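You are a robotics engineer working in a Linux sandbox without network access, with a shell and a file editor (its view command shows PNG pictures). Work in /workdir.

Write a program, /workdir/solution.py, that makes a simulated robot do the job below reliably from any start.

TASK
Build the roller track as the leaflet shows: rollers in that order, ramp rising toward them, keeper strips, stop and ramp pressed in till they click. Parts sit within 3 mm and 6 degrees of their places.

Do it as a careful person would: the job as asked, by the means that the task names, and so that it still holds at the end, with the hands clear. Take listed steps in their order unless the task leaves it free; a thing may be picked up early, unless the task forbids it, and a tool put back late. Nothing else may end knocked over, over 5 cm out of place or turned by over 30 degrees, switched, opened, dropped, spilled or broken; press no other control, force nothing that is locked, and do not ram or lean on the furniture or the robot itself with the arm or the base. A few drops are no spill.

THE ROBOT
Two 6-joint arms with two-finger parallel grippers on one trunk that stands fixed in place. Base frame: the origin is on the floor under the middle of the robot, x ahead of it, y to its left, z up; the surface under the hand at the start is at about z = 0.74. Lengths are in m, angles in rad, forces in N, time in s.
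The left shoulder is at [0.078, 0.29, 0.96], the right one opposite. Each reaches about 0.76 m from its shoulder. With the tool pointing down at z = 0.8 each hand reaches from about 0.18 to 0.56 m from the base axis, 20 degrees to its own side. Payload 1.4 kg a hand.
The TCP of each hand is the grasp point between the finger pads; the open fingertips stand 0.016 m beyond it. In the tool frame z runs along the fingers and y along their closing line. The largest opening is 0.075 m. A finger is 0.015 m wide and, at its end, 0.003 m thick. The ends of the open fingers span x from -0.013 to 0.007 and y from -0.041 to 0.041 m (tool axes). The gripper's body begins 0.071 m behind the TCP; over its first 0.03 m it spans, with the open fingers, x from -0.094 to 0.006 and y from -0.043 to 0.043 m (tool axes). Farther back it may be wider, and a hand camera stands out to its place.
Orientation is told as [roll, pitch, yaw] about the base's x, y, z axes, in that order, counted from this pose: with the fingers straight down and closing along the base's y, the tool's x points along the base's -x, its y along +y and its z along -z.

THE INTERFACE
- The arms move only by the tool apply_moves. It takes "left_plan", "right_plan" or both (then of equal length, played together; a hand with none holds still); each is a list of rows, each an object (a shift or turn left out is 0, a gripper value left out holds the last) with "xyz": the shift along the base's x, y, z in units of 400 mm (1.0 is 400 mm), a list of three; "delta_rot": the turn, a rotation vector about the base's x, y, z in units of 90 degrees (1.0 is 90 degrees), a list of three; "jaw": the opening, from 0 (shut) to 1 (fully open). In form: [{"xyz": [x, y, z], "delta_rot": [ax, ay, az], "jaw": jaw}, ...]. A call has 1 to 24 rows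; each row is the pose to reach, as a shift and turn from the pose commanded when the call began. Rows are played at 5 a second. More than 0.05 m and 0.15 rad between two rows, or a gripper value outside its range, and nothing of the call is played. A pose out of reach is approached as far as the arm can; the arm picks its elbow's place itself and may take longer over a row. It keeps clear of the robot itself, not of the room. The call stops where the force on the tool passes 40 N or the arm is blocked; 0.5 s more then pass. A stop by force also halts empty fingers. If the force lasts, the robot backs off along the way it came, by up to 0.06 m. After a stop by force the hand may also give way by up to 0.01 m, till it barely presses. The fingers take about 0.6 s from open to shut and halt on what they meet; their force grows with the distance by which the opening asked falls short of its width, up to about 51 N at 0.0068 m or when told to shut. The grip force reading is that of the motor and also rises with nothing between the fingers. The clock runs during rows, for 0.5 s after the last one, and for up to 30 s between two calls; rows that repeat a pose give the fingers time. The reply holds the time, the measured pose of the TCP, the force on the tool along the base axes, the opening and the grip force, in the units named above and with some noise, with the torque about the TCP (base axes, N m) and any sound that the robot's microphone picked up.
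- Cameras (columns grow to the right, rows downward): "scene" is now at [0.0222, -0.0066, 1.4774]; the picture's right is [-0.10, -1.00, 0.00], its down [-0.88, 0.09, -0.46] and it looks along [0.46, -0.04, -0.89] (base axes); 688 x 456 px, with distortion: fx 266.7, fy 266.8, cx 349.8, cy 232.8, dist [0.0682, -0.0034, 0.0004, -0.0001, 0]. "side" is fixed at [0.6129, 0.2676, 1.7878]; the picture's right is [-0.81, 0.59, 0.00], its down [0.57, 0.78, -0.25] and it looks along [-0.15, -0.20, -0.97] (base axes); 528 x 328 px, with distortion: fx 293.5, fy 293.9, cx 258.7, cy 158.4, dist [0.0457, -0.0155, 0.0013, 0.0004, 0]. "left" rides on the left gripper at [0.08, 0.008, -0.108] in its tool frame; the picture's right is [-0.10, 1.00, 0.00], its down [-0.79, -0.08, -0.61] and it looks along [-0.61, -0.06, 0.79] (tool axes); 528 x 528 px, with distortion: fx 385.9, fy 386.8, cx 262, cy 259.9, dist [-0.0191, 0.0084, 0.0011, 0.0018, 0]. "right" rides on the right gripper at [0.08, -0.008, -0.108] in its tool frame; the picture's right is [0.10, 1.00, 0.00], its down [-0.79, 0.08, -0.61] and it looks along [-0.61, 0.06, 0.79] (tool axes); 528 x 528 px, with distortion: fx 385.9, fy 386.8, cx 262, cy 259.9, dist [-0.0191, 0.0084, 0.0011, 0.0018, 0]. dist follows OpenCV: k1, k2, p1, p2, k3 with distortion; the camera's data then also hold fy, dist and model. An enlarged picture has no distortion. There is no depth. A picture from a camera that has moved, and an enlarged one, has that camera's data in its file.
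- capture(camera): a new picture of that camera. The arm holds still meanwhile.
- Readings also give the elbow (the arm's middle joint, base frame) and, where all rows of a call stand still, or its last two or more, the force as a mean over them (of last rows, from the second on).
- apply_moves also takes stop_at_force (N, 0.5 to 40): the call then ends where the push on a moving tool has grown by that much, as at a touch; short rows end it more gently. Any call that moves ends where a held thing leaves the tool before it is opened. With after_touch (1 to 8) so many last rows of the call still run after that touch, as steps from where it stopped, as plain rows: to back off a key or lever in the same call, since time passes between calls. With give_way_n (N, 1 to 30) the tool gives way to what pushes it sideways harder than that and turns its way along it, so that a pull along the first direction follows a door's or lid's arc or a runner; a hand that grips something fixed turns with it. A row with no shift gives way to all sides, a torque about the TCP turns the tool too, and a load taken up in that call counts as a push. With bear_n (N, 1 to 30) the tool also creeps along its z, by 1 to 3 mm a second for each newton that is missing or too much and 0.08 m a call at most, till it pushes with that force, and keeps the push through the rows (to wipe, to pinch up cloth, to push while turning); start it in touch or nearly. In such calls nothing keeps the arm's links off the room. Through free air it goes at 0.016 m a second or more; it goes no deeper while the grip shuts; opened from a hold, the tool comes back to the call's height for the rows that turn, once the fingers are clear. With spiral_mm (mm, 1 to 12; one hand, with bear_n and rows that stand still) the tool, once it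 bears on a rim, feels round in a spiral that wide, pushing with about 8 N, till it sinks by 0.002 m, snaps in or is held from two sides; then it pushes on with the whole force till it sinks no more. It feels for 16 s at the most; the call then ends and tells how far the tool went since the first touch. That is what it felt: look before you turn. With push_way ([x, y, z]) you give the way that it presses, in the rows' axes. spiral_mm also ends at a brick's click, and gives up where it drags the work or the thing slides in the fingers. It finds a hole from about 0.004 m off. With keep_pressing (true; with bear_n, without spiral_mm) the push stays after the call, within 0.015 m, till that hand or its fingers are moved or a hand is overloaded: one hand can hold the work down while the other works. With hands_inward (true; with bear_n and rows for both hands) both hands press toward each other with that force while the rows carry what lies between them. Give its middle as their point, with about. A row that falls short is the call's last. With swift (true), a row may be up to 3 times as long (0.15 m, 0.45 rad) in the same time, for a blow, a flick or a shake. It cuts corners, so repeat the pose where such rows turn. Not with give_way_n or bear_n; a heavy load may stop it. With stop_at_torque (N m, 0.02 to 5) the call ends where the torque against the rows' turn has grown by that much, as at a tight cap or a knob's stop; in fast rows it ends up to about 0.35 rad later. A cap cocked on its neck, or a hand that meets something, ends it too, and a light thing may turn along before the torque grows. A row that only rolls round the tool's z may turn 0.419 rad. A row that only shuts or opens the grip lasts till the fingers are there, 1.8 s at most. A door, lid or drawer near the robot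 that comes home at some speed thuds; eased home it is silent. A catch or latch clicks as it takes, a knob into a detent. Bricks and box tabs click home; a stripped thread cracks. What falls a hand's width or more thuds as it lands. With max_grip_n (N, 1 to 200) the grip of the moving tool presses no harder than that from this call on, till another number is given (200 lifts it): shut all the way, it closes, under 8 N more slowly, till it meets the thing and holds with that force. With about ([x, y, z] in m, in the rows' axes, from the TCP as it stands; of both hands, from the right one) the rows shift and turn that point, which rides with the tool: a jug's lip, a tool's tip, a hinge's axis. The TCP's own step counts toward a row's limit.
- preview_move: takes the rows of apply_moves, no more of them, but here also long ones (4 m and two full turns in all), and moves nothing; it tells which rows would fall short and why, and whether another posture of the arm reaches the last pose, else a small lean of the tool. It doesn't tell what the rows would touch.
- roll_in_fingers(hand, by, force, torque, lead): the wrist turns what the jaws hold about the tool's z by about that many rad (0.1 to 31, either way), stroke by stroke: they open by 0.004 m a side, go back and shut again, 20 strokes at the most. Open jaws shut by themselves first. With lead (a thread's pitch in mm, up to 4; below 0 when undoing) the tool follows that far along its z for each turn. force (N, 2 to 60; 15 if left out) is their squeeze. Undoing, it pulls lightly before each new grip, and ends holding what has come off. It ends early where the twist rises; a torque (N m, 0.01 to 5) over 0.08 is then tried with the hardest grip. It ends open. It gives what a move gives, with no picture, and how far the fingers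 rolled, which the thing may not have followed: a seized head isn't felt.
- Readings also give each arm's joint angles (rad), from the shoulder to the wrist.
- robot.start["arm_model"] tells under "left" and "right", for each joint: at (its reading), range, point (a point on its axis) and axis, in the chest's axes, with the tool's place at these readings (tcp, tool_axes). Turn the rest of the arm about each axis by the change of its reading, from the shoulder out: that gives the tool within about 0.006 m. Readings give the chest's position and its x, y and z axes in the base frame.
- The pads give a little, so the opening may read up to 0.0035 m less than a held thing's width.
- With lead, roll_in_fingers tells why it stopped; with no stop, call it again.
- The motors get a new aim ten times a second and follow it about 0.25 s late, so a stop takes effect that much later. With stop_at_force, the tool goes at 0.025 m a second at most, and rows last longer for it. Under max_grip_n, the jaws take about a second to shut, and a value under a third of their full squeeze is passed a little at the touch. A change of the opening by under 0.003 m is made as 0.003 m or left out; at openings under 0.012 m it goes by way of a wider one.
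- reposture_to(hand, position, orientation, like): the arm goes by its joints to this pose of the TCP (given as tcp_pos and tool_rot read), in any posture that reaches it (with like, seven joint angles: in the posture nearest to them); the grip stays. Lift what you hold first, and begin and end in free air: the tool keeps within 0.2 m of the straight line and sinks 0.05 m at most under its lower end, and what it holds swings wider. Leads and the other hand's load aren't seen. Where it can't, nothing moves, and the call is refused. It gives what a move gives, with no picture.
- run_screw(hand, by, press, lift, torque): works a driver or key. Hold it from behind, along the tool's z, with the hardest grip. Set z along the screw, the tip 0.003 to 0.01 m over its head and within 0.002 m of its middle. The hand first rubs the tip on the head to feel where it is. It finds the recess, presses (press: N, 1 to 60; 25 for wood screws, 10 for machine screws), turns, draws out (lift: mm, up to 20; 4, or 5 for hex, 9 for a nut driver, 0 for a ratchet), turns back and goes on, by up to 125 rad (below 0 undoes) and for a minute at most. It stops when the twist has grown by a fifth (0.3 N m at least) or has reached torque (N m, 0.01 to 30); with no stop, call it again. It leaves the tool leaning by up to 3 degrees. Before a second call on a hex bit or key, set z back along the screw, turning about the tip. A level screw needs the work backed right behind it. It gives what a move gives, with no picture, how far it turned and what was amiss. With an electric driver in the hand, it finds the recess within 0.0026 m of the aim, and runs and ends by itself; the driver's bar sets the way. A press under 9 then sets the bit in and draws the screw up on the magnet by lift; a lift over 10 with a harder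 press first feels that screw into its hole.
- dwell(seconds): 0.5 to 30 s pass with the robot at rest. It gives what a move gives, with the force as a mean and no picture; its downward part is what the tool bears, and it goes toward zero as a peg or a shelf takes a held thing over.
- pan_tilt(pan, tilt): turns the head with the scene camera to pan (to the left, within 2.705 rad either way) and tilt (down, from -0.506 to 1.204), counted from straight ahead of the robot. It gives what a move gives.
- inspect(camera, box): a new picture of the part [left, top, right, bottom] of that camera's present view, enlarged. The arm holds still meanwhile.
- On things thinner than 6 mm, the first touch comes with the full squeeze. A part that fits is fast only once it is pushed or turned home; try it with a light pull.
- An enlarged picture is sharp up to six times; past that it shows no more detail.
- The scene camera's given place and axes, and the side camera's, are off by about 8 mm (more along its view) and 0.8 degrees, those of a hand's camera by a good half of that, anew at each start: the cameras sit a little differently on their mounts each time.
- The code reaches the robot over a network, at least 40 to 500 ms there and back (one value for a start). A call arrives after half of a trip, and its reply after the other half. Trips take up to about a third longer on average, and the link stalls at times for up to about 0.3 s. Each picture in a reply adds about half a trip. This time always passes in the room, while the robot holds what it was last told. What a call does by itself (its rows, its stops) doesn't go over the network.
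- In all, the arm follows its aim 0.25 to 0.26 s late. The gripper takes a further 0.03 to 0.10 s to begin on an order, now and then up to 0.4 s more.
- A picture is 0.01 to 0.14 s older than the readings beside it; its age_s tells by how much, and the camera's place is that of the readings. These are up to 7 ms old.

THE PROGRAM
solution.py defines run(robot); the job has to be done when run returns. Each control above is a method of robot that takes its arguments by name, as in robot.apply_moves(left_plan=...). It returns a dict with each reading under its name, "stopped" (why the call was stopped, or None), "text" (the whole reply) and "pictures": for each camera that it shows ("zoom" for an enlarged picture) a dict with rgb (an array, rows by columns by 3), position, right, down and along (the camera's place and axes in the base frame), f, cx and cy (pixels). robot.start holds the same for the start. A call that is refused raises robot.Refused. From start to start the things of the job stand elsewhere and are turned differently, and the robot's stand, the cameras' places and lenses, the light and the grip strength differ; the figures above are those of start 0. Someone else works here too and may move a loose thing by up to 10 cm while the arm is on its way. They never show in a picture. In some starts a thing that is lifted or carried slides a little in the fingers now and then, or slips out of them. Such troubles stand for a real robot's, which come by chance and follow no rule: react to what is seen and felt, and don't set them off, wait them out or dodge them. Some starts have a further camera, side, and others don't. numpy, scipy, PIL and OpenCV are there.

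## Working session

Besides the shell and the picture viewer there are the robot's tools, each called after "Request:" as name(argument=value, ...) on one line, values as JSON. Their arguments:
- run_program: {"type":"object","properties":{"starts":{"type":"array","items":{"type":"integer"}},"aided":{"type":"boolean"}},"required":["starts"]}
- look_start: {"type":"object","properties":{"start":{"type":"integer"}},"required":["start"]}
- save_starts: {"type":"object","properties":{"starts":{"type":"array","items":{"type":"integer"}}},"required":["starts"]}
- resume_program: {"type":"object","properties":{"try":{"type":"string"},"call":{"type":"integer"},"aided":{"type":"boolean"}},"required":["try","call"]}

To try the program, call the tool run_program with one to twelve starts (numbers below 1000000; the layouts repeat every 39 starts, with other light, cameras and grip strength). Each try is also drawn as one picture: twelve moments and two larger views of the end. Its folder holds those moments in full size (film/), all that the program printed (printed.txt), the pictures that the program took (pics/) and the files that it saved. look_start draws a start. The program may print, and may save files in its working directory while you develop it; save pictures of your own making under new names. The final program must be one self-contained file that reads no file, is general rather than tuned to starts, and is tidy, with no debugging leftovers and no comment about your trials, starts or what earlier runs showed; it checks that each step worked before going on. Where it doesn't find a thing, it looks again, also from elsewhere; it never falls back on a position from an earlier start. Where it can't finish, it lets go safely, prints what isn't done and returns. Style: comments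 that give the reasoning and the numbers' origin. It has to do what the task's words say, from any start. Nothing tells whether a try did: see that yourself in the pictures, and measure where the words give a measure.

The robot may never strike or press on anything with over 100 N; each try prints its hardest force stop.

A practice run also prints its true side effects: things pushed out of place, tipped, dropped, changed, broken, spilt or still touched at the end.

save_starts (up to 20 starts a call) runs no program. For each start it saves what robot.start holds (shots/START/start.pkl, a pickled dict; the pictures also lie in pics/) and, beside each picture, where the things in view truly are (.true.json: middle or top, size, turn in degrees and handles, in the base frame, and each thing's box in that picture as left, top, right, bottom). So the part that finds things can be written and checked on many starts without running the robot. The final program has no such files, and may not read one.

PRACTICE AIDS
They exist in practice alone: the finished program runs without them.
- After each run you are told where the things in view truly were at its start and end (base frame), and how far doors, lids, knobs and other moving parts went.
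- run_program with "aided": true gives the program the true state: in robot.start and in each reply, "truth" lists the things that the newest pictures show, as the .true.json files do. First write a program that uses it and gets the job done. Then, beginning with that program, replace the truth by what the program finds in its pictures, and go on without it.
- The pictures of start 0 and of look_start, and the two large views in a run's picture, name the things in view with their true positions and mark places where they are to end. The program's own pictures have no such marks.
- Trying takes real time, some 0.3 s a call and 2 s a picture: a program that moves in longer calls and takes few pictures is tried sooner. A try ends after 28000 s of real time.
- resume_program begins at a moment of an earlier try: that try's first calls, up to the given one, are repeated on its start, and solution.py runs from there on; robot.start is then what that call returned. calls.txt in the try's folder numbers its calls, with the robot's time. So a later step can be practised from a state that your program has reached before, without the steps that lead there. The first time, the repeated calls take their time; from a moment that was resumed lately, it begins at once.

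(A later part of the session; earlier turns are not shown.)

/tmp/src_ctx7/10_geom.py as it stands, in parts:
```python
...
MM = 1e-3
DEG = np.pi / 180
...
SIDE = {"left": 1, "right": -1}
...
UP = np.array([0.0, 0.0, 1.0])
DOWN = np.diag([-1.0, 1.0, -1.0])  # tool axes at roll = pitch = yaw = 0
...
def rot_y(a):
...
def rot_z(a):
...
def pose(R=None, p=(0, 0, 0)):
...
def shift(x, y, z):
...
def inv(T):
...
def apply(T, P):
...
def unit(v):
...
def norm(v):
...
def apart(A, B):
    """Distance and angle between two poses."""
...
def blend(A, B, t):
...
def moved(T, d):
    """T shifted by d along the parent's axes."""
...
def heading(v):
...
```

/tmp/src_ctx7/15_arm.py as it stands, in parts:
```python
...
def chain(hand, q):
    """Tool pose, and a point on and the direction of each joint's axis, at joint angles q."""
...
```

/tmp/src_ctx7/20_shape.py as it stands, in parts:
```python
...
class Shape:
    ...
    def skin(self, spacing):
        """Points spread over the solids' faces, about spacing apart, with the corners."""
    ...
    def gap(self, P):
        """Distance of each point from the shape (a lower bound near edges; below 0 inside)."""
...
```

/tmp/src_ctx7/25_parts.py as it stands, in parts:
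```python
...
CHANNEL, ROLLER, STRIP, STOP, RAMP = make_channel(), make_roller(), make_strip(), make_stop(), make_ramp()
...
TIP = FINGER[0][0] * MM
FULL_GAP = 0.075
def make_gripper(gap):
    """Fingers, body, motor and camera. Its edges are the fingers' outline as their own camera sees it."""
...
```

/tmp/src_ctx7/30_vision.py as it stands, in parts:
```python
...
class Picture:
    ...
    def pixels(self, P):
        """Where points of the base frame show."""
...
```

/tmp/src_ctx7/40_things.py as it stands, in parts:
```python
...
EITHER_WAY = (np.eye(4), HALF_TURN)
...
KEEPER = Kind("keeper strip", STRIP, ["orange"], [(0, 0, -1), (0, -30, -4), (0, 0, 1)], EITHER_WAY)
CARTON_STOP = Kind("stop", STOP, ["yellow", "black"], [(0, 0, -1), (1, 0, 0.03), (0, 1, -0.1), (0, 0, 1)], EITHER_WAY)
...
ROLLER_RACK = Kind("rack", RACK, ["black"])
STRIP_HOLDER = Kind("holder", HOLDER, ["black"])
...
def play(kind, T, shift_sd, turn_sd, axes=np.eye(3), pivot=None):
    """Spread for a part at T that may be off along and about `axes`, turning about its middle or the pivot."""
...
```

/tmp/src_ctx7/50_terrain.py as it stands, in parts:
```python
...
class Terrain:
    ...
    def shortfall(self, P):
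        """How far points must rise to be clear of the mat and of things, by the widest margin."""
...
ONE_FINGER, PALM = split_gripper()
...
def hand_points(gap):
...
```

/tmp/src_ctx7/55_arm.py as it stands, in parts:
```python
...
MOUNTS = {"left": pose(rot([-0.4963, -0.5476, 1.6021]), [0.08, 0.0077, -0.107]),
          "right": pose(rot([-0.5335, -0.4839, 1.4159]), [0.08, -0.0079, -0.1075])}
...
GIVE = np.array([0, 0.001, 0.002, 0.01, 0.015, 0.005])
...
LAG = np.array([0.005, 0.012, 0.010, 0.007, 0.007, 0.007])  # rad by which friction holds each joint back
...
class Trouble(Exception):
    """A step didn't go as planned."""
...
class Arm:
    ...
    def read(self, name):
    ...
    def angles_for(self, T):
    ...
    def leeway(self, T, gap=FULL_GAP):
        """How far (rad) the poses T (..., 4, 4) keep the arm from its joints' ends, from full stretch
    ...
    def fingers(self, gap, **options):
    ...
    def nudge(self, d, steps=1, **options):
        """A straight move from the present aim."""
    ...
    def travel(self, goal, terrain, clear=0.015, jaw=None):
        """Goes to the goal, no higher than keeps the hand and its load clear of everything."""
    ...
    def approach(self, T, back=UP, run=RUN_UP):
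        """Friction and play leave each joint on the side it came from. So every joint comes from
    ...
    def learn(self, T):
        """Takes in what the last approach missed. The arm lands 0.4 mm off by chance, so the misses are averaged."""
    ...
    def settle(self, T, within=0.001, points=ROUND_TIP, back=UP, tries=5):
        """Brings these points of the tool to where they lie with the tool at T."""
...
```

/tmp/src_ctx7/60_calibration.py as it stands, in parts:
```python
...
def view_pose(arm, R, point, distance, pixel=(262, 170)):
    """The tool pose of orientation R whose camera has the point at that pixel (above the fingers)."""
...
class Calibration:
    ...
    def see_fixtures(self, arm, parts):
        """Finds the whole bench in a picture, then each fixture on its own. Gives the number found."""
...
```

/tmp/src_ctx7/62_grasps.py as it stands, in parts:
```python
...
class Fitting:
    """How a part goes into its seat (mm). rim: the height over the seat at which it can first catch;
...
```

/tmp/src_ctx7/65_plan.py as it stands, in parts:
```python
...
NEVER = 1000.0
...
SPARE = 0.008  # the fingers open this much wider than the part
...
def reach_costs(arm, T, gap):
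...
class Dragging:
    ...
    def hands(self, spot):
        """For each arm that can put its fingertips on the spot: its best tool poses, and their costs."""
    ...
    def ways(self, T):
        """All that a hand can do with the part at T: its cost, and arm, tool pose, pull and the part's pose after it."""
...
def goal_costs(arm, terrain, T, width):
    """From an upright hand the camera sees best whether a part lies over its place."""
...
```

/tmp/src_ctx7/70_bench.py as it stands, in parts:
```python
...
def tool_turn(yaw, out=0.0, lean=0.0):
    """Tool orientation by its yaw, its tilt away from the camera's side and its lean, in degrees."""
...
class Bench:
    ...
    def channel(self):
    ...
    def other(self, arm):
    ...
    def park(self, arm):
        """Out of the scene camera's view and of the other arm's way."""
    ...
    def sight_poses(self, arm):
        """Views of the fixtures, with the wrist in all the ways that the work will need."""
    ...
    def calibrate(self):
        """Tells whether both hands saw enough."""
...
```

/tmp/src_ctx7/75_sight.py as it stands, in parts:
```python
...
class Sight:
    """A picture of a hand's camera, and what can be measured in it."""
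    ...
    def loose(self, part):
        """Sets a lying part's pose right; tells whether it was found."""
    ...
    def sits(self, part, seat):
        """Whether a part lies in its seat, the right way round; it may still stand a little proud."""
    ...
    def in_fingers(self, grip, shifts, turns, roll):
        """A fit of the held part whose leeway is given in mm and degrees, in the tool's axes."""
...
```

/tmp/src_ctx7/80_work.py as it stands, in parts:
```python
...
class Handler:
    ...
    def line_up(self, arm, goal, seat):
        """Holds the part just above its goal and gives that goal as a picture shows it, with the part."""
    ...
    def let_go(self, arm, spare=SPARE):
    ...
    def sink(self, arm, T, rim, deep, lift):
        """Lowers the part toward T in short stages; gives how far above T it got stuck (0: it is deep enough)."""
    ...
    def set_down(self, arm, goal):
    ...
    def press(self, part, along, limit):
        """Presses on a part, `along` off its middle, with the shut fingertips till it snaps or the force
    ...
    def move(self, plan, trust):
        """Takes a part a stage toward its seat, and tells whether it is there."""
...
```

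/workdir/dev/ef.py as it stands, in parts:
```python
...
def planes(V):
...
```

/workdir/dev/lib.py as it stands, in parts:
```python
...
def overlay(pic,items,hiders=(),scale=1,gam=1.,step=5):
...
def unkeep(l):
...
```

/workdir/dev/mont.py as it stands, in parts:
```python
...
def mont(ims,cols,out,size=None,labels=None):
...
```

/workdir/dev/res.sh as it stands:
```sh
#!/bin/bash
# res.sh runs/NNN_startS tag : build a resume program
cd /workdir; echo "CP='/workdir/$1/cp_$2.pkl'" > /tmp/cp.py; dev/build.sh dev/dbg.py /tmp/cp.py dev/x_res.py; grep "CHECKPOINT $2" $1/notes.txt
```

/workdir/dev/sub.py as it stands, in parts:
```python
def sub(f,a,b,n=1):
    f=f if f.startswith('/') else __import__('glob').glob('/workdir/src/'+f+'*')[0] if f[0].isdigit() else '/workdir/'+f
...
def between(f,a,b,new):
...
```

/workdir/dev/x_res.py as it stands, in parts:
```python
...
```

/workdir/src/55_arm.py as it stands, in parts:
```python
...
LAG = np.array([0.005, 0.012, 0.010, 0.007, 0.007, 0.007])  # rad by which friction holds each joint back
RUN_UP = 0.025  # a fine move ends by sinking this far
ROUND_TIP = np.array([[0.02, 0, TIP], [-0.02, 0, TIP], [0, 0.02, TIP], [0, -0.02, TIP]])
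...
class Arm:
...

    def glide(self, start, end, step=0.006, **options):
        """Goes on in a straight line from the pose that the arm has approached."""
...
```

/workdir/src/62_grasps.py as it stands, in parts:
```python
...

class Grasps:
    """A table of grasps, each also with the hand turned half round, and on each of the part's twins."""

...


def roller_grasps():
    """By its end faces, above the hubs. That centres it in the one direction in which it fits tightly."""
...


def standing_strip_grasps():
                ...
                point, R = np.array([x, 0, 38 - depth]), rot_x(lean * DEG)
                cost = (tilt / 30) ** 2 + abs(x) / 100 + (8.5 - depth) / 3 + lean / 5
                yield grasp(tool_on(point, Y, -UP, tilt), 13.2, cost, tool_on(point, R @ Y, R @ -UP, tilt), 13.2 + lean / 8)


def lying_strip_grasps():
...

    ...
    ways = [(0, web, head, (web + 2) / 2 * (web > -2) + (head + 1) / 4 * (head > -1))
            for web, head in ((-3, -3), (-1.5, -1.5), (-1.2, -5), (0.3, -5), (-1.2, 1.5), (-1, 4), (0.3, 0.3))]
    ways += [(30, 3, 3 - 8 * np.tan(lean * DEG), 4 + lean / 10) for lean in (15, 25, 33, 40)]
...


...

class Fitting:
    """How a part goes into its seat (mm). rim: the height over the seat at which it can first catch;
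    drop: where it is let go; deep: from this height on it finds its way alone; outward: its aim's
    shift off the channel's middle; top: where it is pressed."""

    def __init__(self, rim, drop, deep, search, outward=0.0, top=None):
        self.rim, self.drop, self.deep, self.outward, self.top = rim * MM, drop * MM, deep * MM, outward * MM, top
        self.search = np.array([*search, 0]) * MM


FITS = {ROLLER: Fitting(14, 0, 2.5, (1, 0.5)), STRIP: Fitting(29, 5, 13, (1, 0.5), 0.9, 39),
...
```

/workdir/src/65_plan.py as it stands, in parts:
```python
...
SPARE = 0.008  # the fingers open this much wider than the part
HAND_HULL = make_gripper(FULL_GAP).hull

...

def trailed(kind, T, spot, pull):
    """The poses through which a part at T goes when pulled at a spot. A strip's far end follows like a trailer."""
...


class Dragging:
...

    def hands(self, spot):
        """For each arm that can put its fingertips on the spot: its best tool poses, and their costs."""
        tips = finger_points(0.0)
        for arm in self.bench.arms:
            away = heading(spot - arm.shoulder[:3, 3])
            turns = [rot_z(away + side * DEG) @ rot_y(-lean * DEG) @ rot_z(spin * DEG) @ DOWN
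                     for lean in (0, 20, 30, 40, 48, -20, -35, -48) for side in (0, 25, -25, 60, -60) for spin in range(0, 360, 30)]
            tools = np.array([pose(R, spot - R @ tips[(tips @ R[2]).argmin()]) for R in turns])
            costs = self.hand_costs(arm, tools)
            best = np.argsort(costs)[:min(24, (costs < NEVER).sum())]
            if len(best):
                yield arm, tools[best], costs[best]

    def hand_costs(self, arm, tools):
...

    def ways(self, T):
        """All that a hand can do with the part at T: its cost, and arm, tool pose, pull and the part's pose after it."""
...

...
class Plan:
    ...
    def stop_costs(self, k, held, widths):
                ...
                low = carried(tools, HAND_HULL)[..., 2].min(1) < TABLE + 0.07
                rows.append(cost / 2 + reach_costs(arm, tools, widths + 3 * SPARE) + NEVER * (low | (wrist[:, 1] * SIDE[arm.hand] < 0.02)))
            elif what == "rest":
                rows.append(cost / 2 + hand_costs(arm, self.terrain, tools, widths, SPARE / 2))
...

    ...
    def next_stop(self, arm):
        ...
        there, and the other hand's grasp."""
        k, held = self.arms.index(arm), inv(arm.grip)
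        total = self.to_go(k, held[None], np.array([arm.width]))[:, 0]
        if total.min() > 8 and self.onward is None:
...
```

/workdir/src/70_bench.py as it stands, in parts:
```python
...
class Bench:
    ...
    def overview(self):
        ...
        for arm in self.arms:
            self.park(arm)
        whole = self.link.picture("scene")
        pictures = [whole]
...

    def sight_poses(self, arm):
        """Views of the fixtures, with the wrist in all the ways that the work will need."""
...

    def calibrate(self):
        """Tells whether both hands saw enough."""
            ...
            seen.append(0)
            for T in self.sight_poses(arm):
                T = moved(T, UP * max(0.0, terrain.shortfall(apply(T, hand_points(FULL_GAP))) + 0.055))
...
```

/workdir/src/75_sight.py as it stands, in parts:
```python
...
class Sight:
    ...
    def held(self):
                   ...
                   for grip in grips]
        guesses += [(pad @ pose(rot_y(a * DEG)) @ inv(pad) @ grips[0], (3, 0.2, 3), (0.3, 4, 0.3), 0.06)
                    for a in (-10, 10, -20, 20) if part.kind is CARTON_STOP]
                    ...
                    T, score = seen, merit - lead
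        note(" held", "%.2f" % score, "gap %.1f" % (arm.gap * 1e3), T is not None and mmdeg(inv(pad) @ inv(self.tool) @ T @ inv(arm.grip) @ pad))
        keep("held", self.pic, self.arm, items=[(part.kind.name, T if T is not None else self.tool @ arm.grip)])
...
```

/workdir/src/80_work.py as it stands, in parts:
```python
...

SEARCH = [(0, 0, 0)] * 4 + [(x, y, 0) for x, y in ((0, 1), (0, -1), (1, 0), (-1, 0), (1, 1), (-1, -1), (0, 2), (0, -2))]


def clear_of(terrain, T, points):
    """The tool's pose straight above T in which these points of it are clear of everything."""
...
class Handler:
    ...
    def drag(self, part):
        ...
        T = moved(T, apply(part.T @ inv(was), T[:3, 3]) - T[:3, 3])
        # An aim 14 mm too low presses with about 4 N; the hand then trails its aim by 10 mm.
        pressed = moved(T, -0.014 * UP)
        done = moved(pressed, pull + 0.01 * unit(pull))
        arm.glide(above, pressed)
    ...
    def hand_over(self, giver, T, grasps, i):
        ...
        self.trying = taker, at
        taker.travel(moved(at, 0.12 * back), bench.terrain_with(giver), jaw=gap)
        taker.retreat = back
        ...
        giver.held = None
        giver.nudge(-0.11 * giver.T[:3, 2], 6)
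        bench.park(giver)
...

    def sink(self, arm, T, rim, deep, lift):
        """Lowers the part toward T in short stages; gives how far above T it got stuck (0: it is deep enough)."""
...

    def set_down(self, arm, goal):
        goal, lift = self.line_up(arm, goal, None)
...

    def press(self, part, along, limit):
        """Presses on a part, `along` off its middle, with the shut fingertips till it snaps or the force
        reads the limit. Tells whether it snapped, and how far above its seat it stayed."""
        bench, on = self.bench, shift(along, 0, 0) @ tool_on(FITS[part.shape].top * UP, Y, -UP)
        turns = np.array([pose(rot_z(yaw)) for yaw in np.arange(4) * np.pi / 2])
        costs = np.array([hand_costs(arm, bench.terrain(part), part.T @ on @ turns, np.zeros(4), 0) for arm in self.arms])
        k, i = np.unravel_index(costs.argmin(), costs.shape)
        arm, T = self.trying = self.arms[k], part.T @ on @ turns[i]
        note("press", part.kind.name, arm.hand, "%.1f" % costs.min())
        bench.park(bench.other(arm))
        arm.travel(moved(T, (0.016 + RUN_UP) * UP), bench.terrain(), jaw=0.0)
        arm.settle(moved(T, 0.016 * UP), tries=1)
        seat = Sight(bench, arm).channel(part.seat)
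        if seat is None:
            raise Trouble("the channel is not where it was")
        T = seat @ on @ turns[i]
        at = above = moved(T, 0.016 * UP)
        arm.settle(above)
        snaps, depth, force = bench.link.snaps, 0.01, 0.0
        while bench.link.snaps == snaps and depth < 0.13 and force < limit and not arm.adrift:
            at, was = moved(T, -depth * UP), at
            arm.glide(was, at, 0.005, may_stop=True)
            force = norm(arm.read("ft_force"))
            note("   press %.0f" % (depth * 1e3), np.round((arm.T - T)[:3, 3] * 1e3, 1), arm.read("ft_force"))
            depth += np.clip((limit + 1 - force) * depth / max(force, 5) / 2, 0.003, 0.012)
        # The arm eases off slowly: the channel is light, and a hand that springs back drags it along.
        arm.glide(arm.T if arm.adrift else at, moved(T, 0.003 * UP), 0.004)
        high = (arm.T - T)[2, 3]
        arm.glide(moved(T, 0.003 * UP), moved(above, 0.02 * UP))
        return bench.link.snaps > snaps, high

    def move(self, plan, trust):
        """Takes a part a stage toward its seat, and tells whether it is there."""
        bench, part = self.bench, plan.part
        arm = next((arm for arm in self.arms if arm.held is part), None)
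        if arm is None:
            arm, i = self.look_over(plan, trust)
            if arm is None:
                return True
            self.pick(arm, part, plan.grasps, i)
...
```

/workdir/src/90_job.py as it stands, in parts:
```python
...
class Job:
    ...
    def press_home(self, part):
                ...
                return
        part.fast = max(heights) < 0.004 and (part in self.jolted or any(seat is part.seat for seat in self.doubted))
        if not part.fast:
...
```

```bash
cd /workdir; cat > /tmp/ed.py <<'E'
exec(open('/workdir/dev/sub.py').read())
# ---- arm
sub('55','''RUN_UP = 0.025''','''STIFFNESS = np.array([78, 76, 72, 13, 10, 10])  # N m for each rad between aim and reading, from the force readings
RUN_UP = 0.025''')
between('55','    def glide(',None,'''    def trace(self, way, **options):
        """Goes on from the first of these poses, which the arm has approached, through the others.
        A joint that turns back has to take up its friction from the other side."""
        q = np.array([self.angles_for(T) for T in way])
        leads = self.side * (self.lag - 1.6 * LAG * (self.side * np.diff(q, axis=0) < 0))
        aims = [chain(self.hand, a)[0] for a in q[1:] + leads]
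        self.play(aims + aims[-1:], **options)

    def glide(self, start, end, step=0.006, **options):
        n = int(apart(start, end)[0] / step) + 1
        self.trace([blend(start, end, i / n) for i in range(n + 1)], **options)

    def bear(self, q, forces):
        """With the fingertips resting on something at the joint angles q, presses with these forces in turn.
        A plain lower aim would push sideways too, since the joints aren't equally soft."""
        T, points, axes = chain(self.hand, q)
        levers = np.cross(axes, apply(T, TIP * UP) - points)
        torques = np.array(forces) @ levers.T
        angles = q + torques * (1 / STIFFNESS + GIVE) + np.clip(torques / STIFFNESS, -LAG, LAG)
        self.play([chain(self.hand, a)[0] for a in [*angles, angles[-1]]], may_stop=True)
''')
# ---- grasps
between('62','class Grasps:','def roller_grasps','''def fits_hand(kind, held, width):
    """Whether the part keeps off the palm, and touches the fingers only where they are to take it."""
    P = apply(inv(held), kind.skin[::4])
    beside = np.c_[P[:, 0], np.abs(P[:, 1]) - width / 2, P[:, 2]]
    return PALM.gap(P[::2]).min() > 0.006 and ONE_FINGER.gap(beside[beside[:, 1] > MM]).min(initial=1.0) > 0


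class Grasps:
    """A table of grasps, each also with the hand turned half round, and on each of the part's twins."""

    def __init__(self, kind, rows):
        table = [(twin @ held @ flip, width, cost, twin @ at @ flip, span)
                 for held, width, cost, at, span in rows for flip in EITHER_WAY
                 if fits_hand(kind, held @ flip, width) for twin in kind.twins]
        keys = np.round([np.r_[row[3][:3].ravel(), row[1]] for row in table], 5) + 0.0
        table = [table[i] for i in np.unique(keys, axis=0, return_index=True)[1]]
        self.held, self.width, self.cost, self.at, self.span = [np.array(column) for column in zip(*table)]
        self.square = np.abs(self.at - self.held).max((1, 2)) < 0.03
        if kind is CARTON_STOP:  # the camera can't tell how it has swung if it sees it from straight above or below
            self.cost += 3 * (np.abs(unit((self.held @ MOUNTS["left"])[:, :3, 3] - kind.middle)[:, 2]) > 0.93)


''')
sub('62',"(-1.2, 1.5), (-1, 4), (0.3, 0.3))]","(-1.2, 1.5), (0.3, 0.3))]")
sub('62',"+ lean / 5\n","+ lean / 4\n")
between('62','class Fitting:',None,'''class Fitting:
    """How a part goes into its seat, by heights over that seat (mm). rim: where it can first catch;
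    drop: where it is let go; deep: from here on it finds its way alone; top: where it is pressed."""

    def __init__(self, rim, drop, deep, top=0.0):
        self.rim, self.drop, self.deep, self.top = np.array([rim, drop, deep, top]) * MM


FITS = {ROLLER: Fitting(14, 0, 2.5), STRIP: Fitting(29, 5, 9, 39), STOP: Fitting(29, 4, 12, 71), RAMP: Fitting(29, 10, 14, 40.5)}
''')
# ---- plan
sub('65','''HAND_HULL =''','''STAND_OFF = 0.09  # from this far back a hand comes to take a part from the other
HAND_HULL =''')
sub('65','''                rows.append(cost / 2 + reach_costs(arm, tools, widths + 3 * SPARE) + NEVER * (low | (wrist[:, 1] * SIDE[arm.hand] < 0.02)))
''','''                costs = reach_costs(arm, tools, widths + 3 * SPARE) + NEVER * (low | (wrist[:, 1] * SIDE[arm.hand] < 0.02))
                i = np.flatnonzero(costs < NEVER)
                costs[i] += NEVER * (arm.leeway(tools[i] @ shift(0, 0, -STAND_OFF), widths[i] + 3 * SPARE) < 0)
                rows.append(cost / 2 + costs)
''')
sub('65','''        k, held = self.arms.index(arm), inv(arm.grip)
''','''        # Fingers that hold a roller too deep land on the walls, and it drops the last bit.
        k, held = self.arms.index(arm), inv(arm.grip) @ shift(0, 0, -0.003 * self.part.kind.round)
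''')
between('65','    def hands(self, spot):','    def ways(self, T):','''    def hands(self, spot):
        """For each arm that can put its fingertips on the spot: its best tool poses, and their costs."""
        for arm in self.bench.arms:
            tools = fingertips_on(arm, spot)
            costs = self.hand_costs(arm, tools)
            best = np.argsort(costs)[:min(24, (costs < NEVER).sum())]
            if len(best):
                yield arm, tools[best], costs[best]

    def hand_costs(self, arm, tools):
        return hand_costs(arm, self.rest, shift(0, 0, 0.004) @ tools, np.zeros(len(tools)), 0)

''')
sub('65','''def trailed(kind''','''def fingertips_on(arm, spot, leans=(0, 20, 30, 40, 48, -20, -35, -48)):
    """Tool poses that put the lowest corner of the shut fingertips on the spot, or their flat ends if upright."""
    away, tips = heading(spot - arm.shoulder[:3, 3]), ONE_FINGER.hull[ONE_FINGER.hull[:, 2] > 0]
    tips = np.vstack([tips, tips * [1, -1, 1]])
    turns = [rot_z(away + side * DEG) @ rot_y(-lean * DEG) @ rot_z(spin * DEG) @ DOWN
             for lean in leans for side in (0, 25, -25, 60, -60)[:5 if lean else 1] for spin in range(0, 360, 30)]
    return np.array([pose(R, spot - R @ tips[tips @ R[2] < (tips @ R[2]).min() + 0.5 * MM].mean(0)) for R in turns])


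def trailed(kind''')
# ---- calibration views
between('70','    def sight_poses(','    def calibrate(','''    def sight_poses(self, arm, terrain):
        """Views of the fixtures, with the wrist in all the ways that the work will need. Where one is out of
        reach, the nearest other point of a fixture takes its place."""
        side, hand = SIDE[arm.hand], hand_points(FULL_GAP)[::3]
        ends = [apply(self.channel.T, [x, 0, 0.02]) for x in (-0.15, 0.15)]
        end, middle = max(ends, key=lambda p: p[1] * side), self.channel.middle
        rack, holder = [max((t.middle for t in self.fixtures if t.kind is kind), key=lambda p: p[1] * side, default=end)
                        for kind in (ROLLER_RACK, STRIP_HOLDER)]
        points = [apply(t.T, t.kind.middle + k * t.shape.hull.max(0) * X) for t in self.fixtures for k in (0, -0.4, 0.4, -0.8, 0.8)]
        for wanted, yaw, out, lean, distance in (
                (end, -20, 0, 0, 0.36), (end, 0, 20, 0, 0.27), (end, 40, 0, -15, 0.28), (rack, 80, 0, 0, 0.27),
                (rack, 0, -10, 15, 0.28), (end, -50, -15, 0, 0.29), (end, -90, 0, 0, 0.25), (holder, -90, 0, 25, 0.26),
                (middle, -80, 25, 10, 0.26), (middle, -40, 10, -20, 0.27), (middle, -10, 30, 0, 0.25),
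                (end, 0, -10, 0, 0.25)):
            for point in [wanted] + sorted(points, key=lambda p: norm(p - wanted)):
                T = view_pose(arm, tool_turn(yaw * side, out, lean * side), point, distance)
                T = moved(T, UP * max(0.0, terrain.shortfall(apply(T, hand)) + 0.055))
                if arm.leeway(T) > 0.1:
                    yield T
                    break

''')
between('70','            for T in self.sight_poses(arm):','            self.park(arm)\n        return min','''            for T in self.sight_poses(arm, terrain):
                with suppress(Trouble):  # one view less does no harm
                    arm.travel(T, terrain, 0.055)
                    arm.settle(T, tries=1)
                    seen[-1] += calibration.see_fixtures(arm, self.parts) > 0
''')
# ---- in-hand fit
between('75','        guesses += [(pad @ pose(rot_y(a * DEG))','        note(" held"','''        guesses += [(pad @ pose(rot_y(a * DEG)) @ inv(pad) @ grips[0], (3, 0.2, 3), (0.3, 4, 0.3), 0.1)
                    for a in (-10, 10, -20, 20) if part.kind is CARTON_STOP]
        T, score = None, 0.3
        for grip, shifts, turns, lead in guesses + [(arm.grip, (4, 2, 4), (10, 8, 8), 0.12)]:
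            if lead < 0.05 or score < (0.65 if part.kind is KEEPER or lead < 0.11 else 0.45):
                seen, merit = self.in_fingers(grip, shifts, turns, roll)
                if merit - lead > score:
                    T, score = seen, merit - lead
''')
# ---- work
sub('80','''SEARCH = [(0, 0, 0)] * 4 + [(x, y, 0) for x, y in ((0, 1), (0, -1), (1, 0), (-1, 0), (1, 1), (-1, -1), (0, 2), (0, -2))]


''','')
sub('80','pressed = moved(T, -0.014 * UP)\n        done = moved(pressed, pull + 0.01 * unit(pull))','pressed = moved(T, -0.014 * UP)\n        done = moved(pressed, pull + 0.007 * unit(pull))')
sub('80','trails its aim by 10 mm','trails its aim by 7 mm')
sub('80','taker.travel(moved(at, 0.12 * back)','taker.travel(moved(at, STAND_OFF * back)')
sub('80','giver.nudge(-0.11 * giver.T[:3, 2], 6)','giver.nudge(-(STAND_OFF + 0.01) * giver.T[:3, 2], 6)')
between('80','    def sink(self','    def set_down(','''    def sink(self, arm, T, rim, deep, lift, rubs=()):
        """Lowers the part toward T in short stages, and tells whether it got deep enough. The fits leave 0.4 mm
        a side, and the hand lands that far off by chance; so a part that comes down on a rim is rubbed round on it."""
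        level, rubs = rim - 0.006, list(rubs)
        arm.approach(moved(T, level * UP), run=lift + 0.012 - level)
        if norm((arm.T - T)[:2, 3]) > 0.0025:  # the approach went astray
            rubs, level = [], -1.0
        while True:
            high = (arm.T - T)[2, 3]
            note("   sink %.0f" % (level * 1e3), np.round((arm.T - T)[:3, 3] * 1e3, 1), arm.read("ft_force"))
            if high < 0.0025 or -0.01 < level <= 0 and high < deep:
                return True
            # Friction alone leaves the hand up to 4 mm short of its aim.
            if high - level < 0.007 and level > -0.005:
                level, was = max(level - 0.007, -0.005), level
                arm.glide(moved(T, was * UP), moved(T, level * UP), 0.004)
            elif rubs:
                level, radius = max(high - 0.007, -0.005), rubs.pop(0)
                turns = np.linspace(0, 1, 19)
                arm.trace([moved(T, rot_z(3 * np.pi * t) @ [radius * min(1, 6 * t, 6 - 6 * t), 0, level]) for t in turns])
                note("   rub %.1f" % (radius * 1e3))
            else:
                arm.learn(moved(T, high * UP))
                arm.glide(moved(T, (high - 0.007) * UP), moved(T, lift * UP))
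                return False

    def slot_in(self, arm, seat):
        """A strip fits between its groove's end blocks more closely than a picture can place it. So it goes in
        slanting, inner end first: down along the wall's outside, then on against the middle block, then level."""
        along, out = np.sign(seat[:2, 3])

        def at(back, beside, high, slant=5):
            """The tool's pose with the strip that far off its seat (mm, degrees)."""
            off = pose(rot_y(-along * slant * DEG), np.array([along * back, out * beside, high]) * MM)
            return self.bench.channel.T @ shift(*seat[:3, 3]) @ off @ pose(seat[:3, :3]) @ inv(arm.grip)

        def off_by(T):
            return (arm.T - T)[:3, 3] @ self.bench.channel.T[:3, :3] * [along, out, 1] / MM

        # The lower end passes the wall's top 4 mm outside of it, and lies against it before it meets the lip.
        top, leaning, low = at(10, 4.5, 42), at(10, -2.5, 20), at(10, -2.5, 11)
        arm.approach(leaning, unit((top - leaning)[:3, 3]), 0.035)
        note("   wall", np.round(off_by(leaning), 1), arm.read("ft_force"))
        if off_by(leaning)[2] < 5:
            arm.glide(leaning, low, 0.003)
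        note("   low", np.round(off_by(low), 1), arm.read("ft_force"))
        if off_by(low)[2] > 5:
            arm.glide(arm.T, at(10, 4.5, 50))
            return False
        for back in range(5, -16, -4):
            low, was = at(back, -1, 11), low
            arm.glide(was, low, 0.002)
            note("   slide", back, np.round(off_by(low), 1), arm.read("ft_force"))
            if off_by(low)[0] > 4.5:
                break
        end = back + off_by(low)[0]
        down = at(end - 3, -1, -1, 0)
        arm.glide(low, down, 0.003)
        note("   level", np.round(off_by(down), 1), arm.read("ft_force"))
        arm.glide(down, at(end, 0, 2, 0))
        return True

    def insert(self, arm, seat):
        part, fit = arm.held, FITS[arm.held.shape]
        aim = moved(seat, fit.drop * UP)
        for attempt in range(6):
            goal, lift = self.line_up(arm, self.bench.channel.T @ aim, aim)
            if part.kind is KEEPER:
                done = self.slot_in(arm, seat)
            else:
                done = self.sink(arm, goal @ inv(arm.grip), fit.rim - fit.drop, fit.deep - fit.drop, lift, (0.0015, 0.0025, 0.0035))
            if done:
                break
        else:
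            raise Trouble(f"the {part.kind.name} doesn't go in")
        note("inserted", attempt)
        self.let_go(arm, SPARE * 0.6)
        part.T = self.bench.channel.T @ (shift(*seat[:3, 3]) if part.kind.round else seat)
        arm.fingers(max(arm.gap, 0.04))
        sight = Sight(self.bench, arm)
        sight.channel(seat)
        if not sight.sits(part, seat):
            sight.loose(part)
            raise Trouble(f"the {part.kind.name} is not in its seat")

''')
between('80','    def press(self','    def move(self','''    def press(self, part, along, limit):
        """Presses on a part, `along` off its middle, with the shut fingertips till it snaps or the force
        reads the limit. Tells whether it snapped, and how far above its seat the first touch came."""
        bench, terrain, top = self.bench, self.bench.terrain(part), np.array([along, 0, FITS[part.shape].top])
        spot = apply(part.T, top)
        tools = [fingertips_on(arm, spot, (0, 8, 16, 24, -12, -24)) for arm in self.arms]
        costs = np.array([goal_costs(arm, terrain, T, np.zeros(len(T))) for arm, T in zip(self.arms, tools)])
        k, i = np.unravel_index(costs.argmin(), costs.shape)
        arm, T = self.trying = self.arms[k], tools[k][i]
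        note("press", part.kind.name, arm.hand, "%.1f" % costs.min(), np.round(T[:3, 2], 2))
        bench.park(bench.other(arm))
        arm.travel(moved(T, (0.016 + RUN_UP) * UP), bench.terrain(), jaw=0.0)
        arm.settle(moved(T, 0.016 * UP), tries=1)
        seat = Sight(bench, arm).channel(part.seat)
        if seat is None:
            raise Trouble("the channel is not where it was")
        T = moved(T, apply(seat, top) - spot)
        above = moved(T, 0.016 * UP)
        arm.settle(above)
        snaps = bench.link.snaps
        arm.glide(above, moved(T, -0.007 * UP), 0.004)
        q, touch = arm.q, arm.T
        high = (touch - T)[2, 3]
        note("   touch", np.round((touch - T)[:3, 3] * 1e3, 1), arm.read("ft_force"))
        # The strips lie near the channel's edge, so the push leans 6 degrees toward its middle, lest it tip.
        way = bench.channel.T[:3, :3] @ unit([0, -0.1 * np.sign(part.seat[1, 3]), -1])
        push, force = 4.0, 0.0
        while -0.005 < high < 0.008 and bench.link.snaps == snaps and force < limit and push < 50 and not arm.adrift:
            push, was = push + np.clip((limit + 1 - force) / 2, 1.5, 7), push
            arm.bear(q, np.outer(np.linspace(was, push, 3)[1:], way))
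            force = norm(arm.read("ft_force"))
            note("   press %.0f" % push, np.round((arm.T - T)[:3, 3] * 1e3, 1), arm.read("ft_force"))
        # The arm eases off slowly: the channel is light, and a hand that springs back drags it along.
        if not arm.adrift:
            arm.bear(q, np.outer(np.linspace(push, 0, 6)[1:], way))
        arm.glide(touch, moved(above, 0.02 * UP))
        return bench.link.snaps > snaps, high

''')
sub('90','max(heights) < 0.004 and','np.abs(heights).max() < 0.004 and')
E
python3 /tmp/ed.py; dev/res.sh runs/030_start22 step1; cat dev/build.sh; python3 dev/t_job.py 14 22 2>&1 | tail
```

```text
CHECKPOINT step1 call 363 t 678.4
#!/bin/bash
# build.sh [experiment.py]: src/* (+ experiment, which may redefine run) -> solution.py
cd /workdir; cat src/*.py > solution.py
for f in "$@"; do printf '\n\n' >> solution.py; cat $f >> solution.py; done
python3 -c "import ast;ast.parse(open('solution.py').read())"
== start 22
   69 s 
```

```bash
cd /workdir; cat > /tmp/ed.py <<'E'
exec(open('/workdir/dev/sub.py').read())
sub('80','def slot_in(self, arm, seat):','def slot_in(self, arm, channel, seat):')
sub('80','return self.bench.channel.T @ shift(*seat[:3, 3]) @ off','return channel @ shift(*seat[:3, 3]) @ off')
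sub('80','@ self.bench.channel.T[:3, :3] * [along','@ channel[:3, :3] * [along')
sub('80','self.slot_in(arm, seat)','self.slot_in(arm, goal @ inv(aim), seat)')
E
python3 /tmp/ed.py; dev/res.sh runs/030_start22 step1
```

```text
CHECKPOINT step1 call 363 t 678.4
```

Request:
resume_program(try="030_start22", call=363, aided=true)

```text
start 22: the program ran to its end; ended at 1609 s after 444 calls; force stops 0; side effects: none; picture: runs/034_start22/film.png
truly, at the start (base frame, m): track channel middle [0.395, -0.05, 0.756], turned -90.0 degrees; plain roller middle [0.306, 0.285, 0.763], turned 0.0 degrees; brake roller middle [0.372, -0.385, 0.763], turned 0.0 degrees; plain roller middle [0.437, 0.285, 0.763], turned 0.0 degrees; plain roller middle [0.504, 0.285, 0.763], turned 0.0 degrees; brake roller middle [0.503, -0.385, 0.763], turned 0.0 degrees; plain roller middle [0.437, -0.385, 0.763], turned 0.0 degrees; plain roller middle [0.305, -0.385, 0.763], turned 0.0 degrees; entry roller middle [0.371, 0.285, 0.763], turned 0.0 degrees; keeper strip middle [0.617, -0.215, 0.745], turned -85.0 degrees; keeper strip middle [0.617, 0.082, 0.745], turned -84.0 degrees; keeper strip middle [0.286, 0.053, 0.745], turned -125.0 degrees; keeper strip middle [0.463, -0.208, 0.759], turned 96.0 degrees; carton stop middle [0.299, -0.284, 0.751], turned 32.0 degrees; entry ramp middle [0.291, 0.199, 0.755], turned -58.0 degrees
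truly, at the end (base frame, m): track channel middle [0.391, -0.05, 0.756], turned -89.0 degrees; plain roller middle [0.391, -0.024, 0.765], turned -89.0 degrees; brake roller middle [0.39, 0.08, 0.765], turned 90.0 degrees; plain roller middle [0.389, 0.132, 0.765], turned -90.0 degrees; plain roller middle [0.39, 0.028, 0.765], turned -89.0 degrees; brake roller middle [0.391, -0.076, 0.765], turned 90.0 degrees; plain roller middle [0.392, -0.128, 0.765], turned 91.0 degrees; plain roller middle [0.393, -0.18, 0.765], turned 91.0 degrees; entry roller middle [0.393, -0.232, 0.765], turned -89.0 degrees; keeper strip middle [0.418, 0.054, 0.762], turned 91.0 degrees; keeper strip middle [0.362, 0.054, 0.762], turned 91.0 degrees; keeper strip middle [0.365, -0.154, 0.762], turned -89.0 degrees; keeper strip middle [0.421, -0.153, 0.762], turned -89.0 degrees; carton stop middle [0.389, 0.175, 0.778], turned -89.0 degrees; entry ramp middle [0.394, -0.272, 0.764], turned -89.0 degrees
[]
troubles 0 real 521 cpu 91
```

```bash
cd /workdir; grep -E "^(pick|inserted|pressed|press |TROUBLE)|wall|low|slide|level|touch|   press|sink|rub|sits|>>" runs/034_start22/notes.txt | grep -v "#" | sed -e 's/  */ /g; s/\[ /[/g' | cut -c1-100
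```

```text
pick keeper strip right cost 0.5 [0.478 -0.214 0.759] w13 tip[0 0 30] dir[0. 0. -1.] lean0
 wall [0.2 0.8 0.8] [0.9 -0.4 0.7]
 low [-1.1 0.7 1.4] [-0.4 0.2 -0.3]
 slide 5 [0.2 -0.4 0.5] [-0.9 -1.5 0.3]
 slide 1 [0.9 -0.2 -0.3] [-2. -1.7 -0.5]
 slide -3 [3. -0.3 0.7] [-1.6 -2.4 0.4]
 slide -7 [5.9 -0.1 0.7] [-2.2 -3.3 -0.3]
 level [3.5 0.3 3.8] [2.3 1.2 1.2]
inserted 0
 sits keeper strip [0.95 0.14] [-0.4 -0.2 0.2 0.2 0.4 0.2]
press keeper strip right 0.0 [0. 0. -1.]
 touch [0.4 1.3 -0.1] [1.3 0.5 5.4]
 press 11 [-0.9 1.4 -1.7] [3.3 1. 13.8]
 >> 401 apply_moves heard: snap
 press 18 [-2.2 1.1 -4.3] [3.2 0. 20.2]
pressed True -0.1 [([0.422, -0.154, 0.762], -90.0, 0)]
pick keeper strip left cost 7.4 [0.301 0.048 0.745] w38 tip[-20 -3 19] dir[0. -1. 0.] lean0
 wall [0.3 1.9 -0.5] [-0.5 0.8 0.4]
 low [-1. 2.2 -0.8] [0.1 -0.1 0.2]
 slide 5 [-0.2 1.6 -0.3] [1.5 -0.1 -0.3]
 slide 1 [0.8 1.9 -0.7] [-2.9 -2.6 0.4]
 slide -3 [3.8 2. -0.1] [-2.2 -2. 0.7]
 slide -7 [7.3 1.6 0.1] [-0.9 -3.2 1.9]
 level [4.1 0.7 2.7] [0.5 -0.8 2.8]
inserted 0
 sits keeper strip [0.94 0.33] [0. 0.6 1.4 1.9 -0.6 0. ]
press keeper strip right 0.0 [0. 0. -1.]
 touch [-0.1 1.5 0.1] [1.3 -0.8 7. ]
 press 11 [-0. -0.3 -1.3] [0.3 -0.2 13.1]
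 >> 463 apply_moves heard: snap
 press 18 [0.6 -1.3 -3.2] [-0.5 -0.6 20.2]
pressed True 0.1 [([0.366, -0.154, 0.762], -90.0, 0)]
pick keeper strip right cost 12.7 [0.633 -0.222 0.745] w8 tip[0 2 34] dir[0. -0.97 -0.26] lean0
 wall [-0.4 2.6 -1.6] [3.9 -2.2 0.5]
 low [0.3 2.2 2.5] [1. 0. -0.3]
 slide 5 [0.7 1.9 3.6] [-2.2 2.1 -0.2]
 slide 1 [0.7 1.8 3.2] [-2.6 2.8 -0.1]
 slide -3 [3. 1.5 4. ] [-3.8 5.4 1.4]
 slide -7 [5.9 1.3 4.5] [-2.5 5.1 -0.3]
 level [4.5 1.9 2.7] [1.7 -1.6 0.4]
inserted 0
 sits keeper strip [0.78 0.33] [0.6 0.7 2. 0.9 -0.4 -0.1]
press keeper strip left 0.0 [0. 0. -1.]
 touch [-0.1 -1.9 0.1] [0.5 0.4 5.4]
 press 11 [-1.4 -2.5 -1.6] [3.8 -2.4 15.4]
 press 18 [-3.7 -1.4 -4.1] [3.8 -1.1 21.7]
 >> 529 apply_moves heard: snap
 press 24 [-3.7 -1.7 -5.9] [3.1 -0.5 27.3]
pressed True 0.1 [([0.422, 0.054, 0.762], 90.0, 0)]
pick keeper strip left cost 12.9 [0.634 0.075 0.745] w8 tip[-40 3 34] dir[0.26 -0.93 -0.25] lean0
 wall [-3.4 4.2 -6.2] [-2.1 -1.2 -0.1]
 low [-2.3 4.1 1.4] [0. 1.1 2.8]
 slide 5 [2.1 1.7 1.8] [1.6 3.2 2.6]
 slide 1 [2.3 0.4 0.5] [0.8 3.4 0.2]
 slide -3 [5.5 0.6 1.5] [1.5 4.2 1. ]
 level [4.5 0.4 3.9] [-2.1 -1.7 0.9]
inserted 0
 sits keeper strip [0.84 0.41] [1.3 0.4 1.3 0.2 -0.4 0. ]
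press keeper strip left 0.0 [0. 0. -1.]
 touch [-1.1 -1.9 0.4] [0.4 -0.5 6.5]
 press 11 [-0. 0.7 -1.2] [0.1 -0.3 16. ]
 >> 595 apply_moves heard: snap
 press 18 [0.1 1.2 -3.2] [0.5 0.4 20.5]
pressed True 0.4 [([0.366, 0.054, 0.762], 90.0, 0)]
pick stop right cost 9.1 [0.315 -0.289 0.752] w50 tip[7 0 62] dir[0.97 -0. 0.26] lean0
 sink 0 [1.3 1.9 0.2] [-0.6 -1.1 0.1]
pick stop right cost 6.7 [0.304 -0.198 0.752] w50 tip[6 0 46] dir[0.87 -0. -0.5 ] lean0
 sink 0 [0.8 0.5 1.5] [0. -3.3 5.6]
pick stop left cost 0.0 [0.301 0.001 0.777] w21 tip[0 0 49] dir[0. 0. -1.] lean0
 sink 19 [1.1 -0.6 19.4] [-0.1 0.9 -0.5]
 sink 12 [1.4 -0.6 13.1] [1.7 0.3 2.8]
 sink 5 [1.3 -0.4 11.4] [1.2 0.3 4.8]
 sink -2 [1.5 -0.7 10.1] [1. 0.5 9.1]
 rub 1.5
 sink 3 [1.5 -0.5 10.3] [-2.3 1.5 3.4]
 rub 2.5
 sink 3 [1.7 -0.3 9.9] [-1. 1.1 1.4]
 sink -4 [1.6 -0.4 9.2] [0.6 0.5 8.7]
 rub 3.5
 sink 2 [1.4 -0.3 9.4] [0.4 1.2 3. ]
 sink 19 [1.2 -0.1 20.7] [0.8 -0.5 0.3]
 sink 12 [1.5 -0.1 13.5] [0.7 0.1 2. ]
 sink 5 [1.3 -0.2 12.2] [0.7 0.7 4. ]
 rub 1.5
 sink 5 [1.7 -0.4 10. ] [-1.3 1.7 3.8]
 sink -2 [1.5 -0.6 9.5] [0.3 0.2 8. ]
 rub 2.5
 sink 2 [1.4 -0.4 9.5] [-0.9 1.7 2.5]
 sink -5 [1.5 -0.4 9. ] [1.1 0.4 8. ]
 rub 3.5
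 sink 2 [1.9 -0.3 8.8] [0.9 1.8 3.5]
 sink -5 [1.6 -0.1 8.2] [-0.7 0.9 7.8]
 sink 19 [1.6 -1.3 19.4] [0. 0.9 0.7]
 sink 12 [1.6 -1. 13.8] [0.7 0.1 1.9]
 sink 5 [1.4 -0.5 11.7] [1.2 0.8 5.2]
 sink -2 [1.6 -0.9 9.9] [0.5 0. 8.6]
 rub 1.5
 sink 3 [2.1 -0.6 9.9] [-0.9 0.8 3.4]
 rub 2.5
 sink 3 [2. -0.6 9.5] [-0.1 0.6 2.6]
 sink -4 [1.8 -0.4 8.6] [0.7 -0.1 9.2]
 rub 3.5
 sink 2 [2.1 -0.5 8.5] [0.4 1.2 1.9]
 sink -5 [2.1 -0.5 7.9] [2.8 0.1 11.2]
inserted 2
 sits stop [0.49 0.35] [-1.9 -1. 2.1 0. -0.7 -0.3]
press stop left 0.0 [0. 0. -1.]
 touch [-1.3 -1. 1. ] [0.6 0. 7. ]
 >> 718 apply_moves heard: snap
 press 11 [-2.2 -1. -0.7] [3.3 -1. 15.4]
pressed True 1.0 [([0.389, 0.175, 0.778], -89.0, 0)]
pick ramp left cost 8.1 [0.306 0.194 0.755] w43 tip[-6 0 16] dir[-0.97 0. -0.26] lean0
 sink 13 [0.3 -0.2 20.6] [-1.1 -0.5 6.4]
 rub 1.5
 sink 14 [0.1 -1.5 20.9] [-2.9 -0.1 3.9]
 rub 2.5
 sink 14 [0.1 -1.3 20.8] [-2.3 -0.5 2.6]
 sink 7 [0.7 -0.7 20.1] [-0.7 0. 9.9]
 rub 3.5
 sink 13 [-0.8 -0.9 10.1] [-1.6 -0.4 -0.7]
 sink 6 [-0.8 -0.3 8.2] [-0.4 0.1 1.8]
 sink -1 [-0.6 -0.2 4.4] [0.5 1.3 3.6]
 sink -5 [-0.9 0.6 3.3] [0.5 -0.5 5. ]
inserted 0
 sits ramp [0.83 0.61 0.5 0.41 0.69 0.7 0.69 0.56 0.53 0.57 0.35 0.67] [-1.3 1.4 1.8 0.8 2.1 -0.3]
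press ramp right 0.0 [0. 0. -1.]
 touch [0. 1.1 -0. ] [0.7 0.6 4.7]
 press 11 [-0.5 1. -1.1] [1.6 -0.4 13. ]
 >> 794 apply_moves heard: snap
 press 18 [-0.9 0.6 -3.2] [2.2 0.1 21.3]
pressed True -0.0 [([0.394, -0.272, 0.764], -89.0, 0)]
```

```bash
cd /workdir; sed -n '/^pick stop left/,/^press stop/p' runs/034_start22/notes.txt | grep -v -E "sink|rub|settle" | cut -c1-110; cat dev/multi.py
```

```text
pick stop left cost 0.0 [0.301 0.001 0.777] w21 tip[ 0  0 49] dir[ 0.  0. -1.] lean0
 loose stop [0.68 0.39 0.68] [-0.3 -1.  -1.4] [-1.2 -2.7 -0.7] up 88.8
   #36 loose call 656
 down [-0.2  0.6 -0.5] [ 1.  -1.   0.9] open 41
 gap 20.3 of 20.8 force 50
 held 0.65 gap 20.3 [-4.  -0.  -0.   0.1  4.6 -0.2]
   #37 held call 663
next goal cost 0.0 [0.41  0.169 0.747]
 held 0.60 gap 20.3 [-2.7  0.   4.9 -0.1  2.5 -0.2]
   #38 held call 668
 channel 0.68 [-0.3  0.7  0.4  0.3 -0.2 -0.4]
 held 0.61 gap 20.3 [-0.  -0.   0.5  0.1 -1.2  0.2]
   #39 held call 671
 channel 0.70 [-0.1 -0.1 -0.1  0.3 -0.4 -0.2]
 held 0.62 gap 20.3 [-0.3  0.   0.4 -0.1  0.5 -0. ]
   #40 held call 683
 channel 0.67 [-0.2 -3.7 -0.1  0.3 -0.3  0.5]
 held 0.64 gap 20.3 [ 0.6  0.  -0.4 -0.  -0.4  0. ]
   #41 held call 685
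 channel 0.69 [ 0.  -0.1  0.1  0.3 -0.4 -0. ]
 held 0.64 gap 20.3 [-0.2  0.   0.1  0.1  0.4 -0. ]
   #42 held call 698
 channel 0.66 [ 0.2 -1.8  0.3  0.3 -0.3  0.2]
inserted 2
 channel 0.60 [-0.4  0.6  0.7  0.3 -0.4 -0. ]
 sits stop [0.49 0.35] [-1.9 -1.   2.1  0.  -0.7 -0.3]
   #43 sits call 711
SEATED stop t 1419 [([0.387, 0.175, 0.795], -89.0, 5)] [([0.391, -0.05, 0.756], -89.0, 0)]
press stop left 0.0 [ 0.  0. -1.]
# multi.py run start:idx ... : kept pictures of several tries with their items
exec(open('/workdir/dev/lib.py').read())
import functools
@functools.lru_cache(1)
def L(s): return pickle.load(open('/workdir/runs/%s_start%s/log.pkl'%(sys.argv[1],s),'rb'))['log']
ims=[]
for a in sys.argv[2:]:
    s,i=a.split(':'); l=L(s)[int(i)]; p=unkeep(l); items=[(KINDS[n].shape,inv(p.at)@T) for n,T in l.get('items',[])][:1 if l['tag']!='view' else None]; hid=[]
    if l.get('mount') is not None: g=make_gripper(l['gap']); del g.planes[-1]; hid=[(g,inv(l['mount']),0)]
    ims.append(overlay(p,items,hid,scale=400/p.size[0],gam=.75,step=5)[:330])
mont(ims,4,'/tmp/m.png',None,sys.argv[2:])
```

```bash
cd /workdir; python3 dev/multi.py 034 22:36 22:37 22:38 22:43
```

```text
(no output)
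```

View /tmp/m.png

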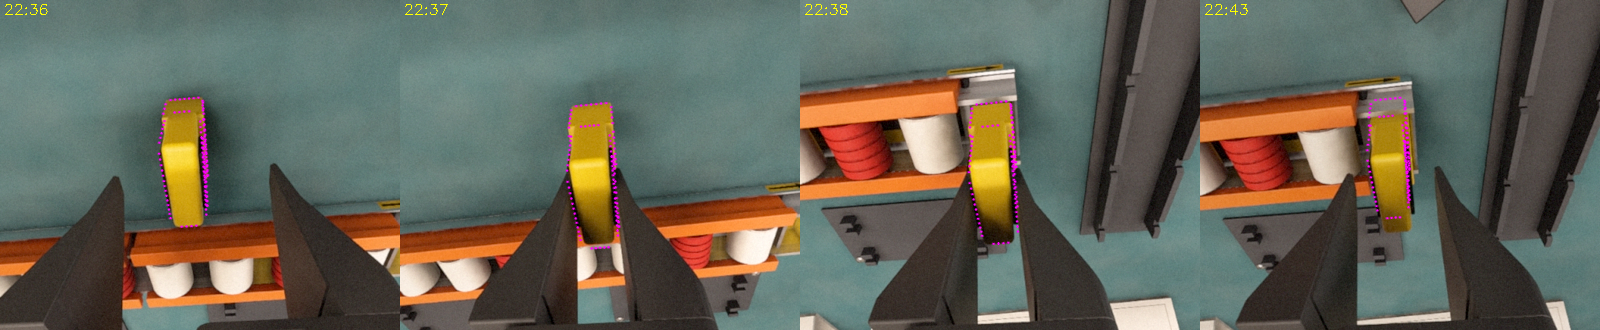

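```bash
cd /workdir; cat > /tmp/v.py <<'E'
exec(open('/workdir/dev/at.py').read())
L=pickle.load(open('/workdir/runs/034_start22/log.pkl','rb'))['log']
ims=[]
for i in (37,38):
    l=L[i]; p=unkeep(l); T=l['items'][0][1]
    a=l['state']['arms'][0]; 
    g=make_gripper(l['gap']); del g.planes[-1]; hid=[(g,inv(l['mount']),0)]
    for TT in (T,a['T']@a['meant']):
        im=overlay(p,[(STOP,inv(p.at)@TT)],hid,scale=2.5,gam=.75,step=9); ims.append(im[280:880,480:800])
v=[l for l in L if l['tag']=='view'][-1]; p=unkeep(v); u=p.pixels(np.array([.389,.175,.79])).astype(int)
ims.append(cv2.resize(p.rgb[u[1]-75:u[1]+75,u[0]-40:u[0]+40],None,fx=4,fy=4,interpolation=cv2.INTER_CUBIC))
mont(ims,5,'/tmp/m.png',None,['fit37','meant37','fit38','meant38','scene'])
E
python3 /tmp/v.py
```

```text
(no output)
```

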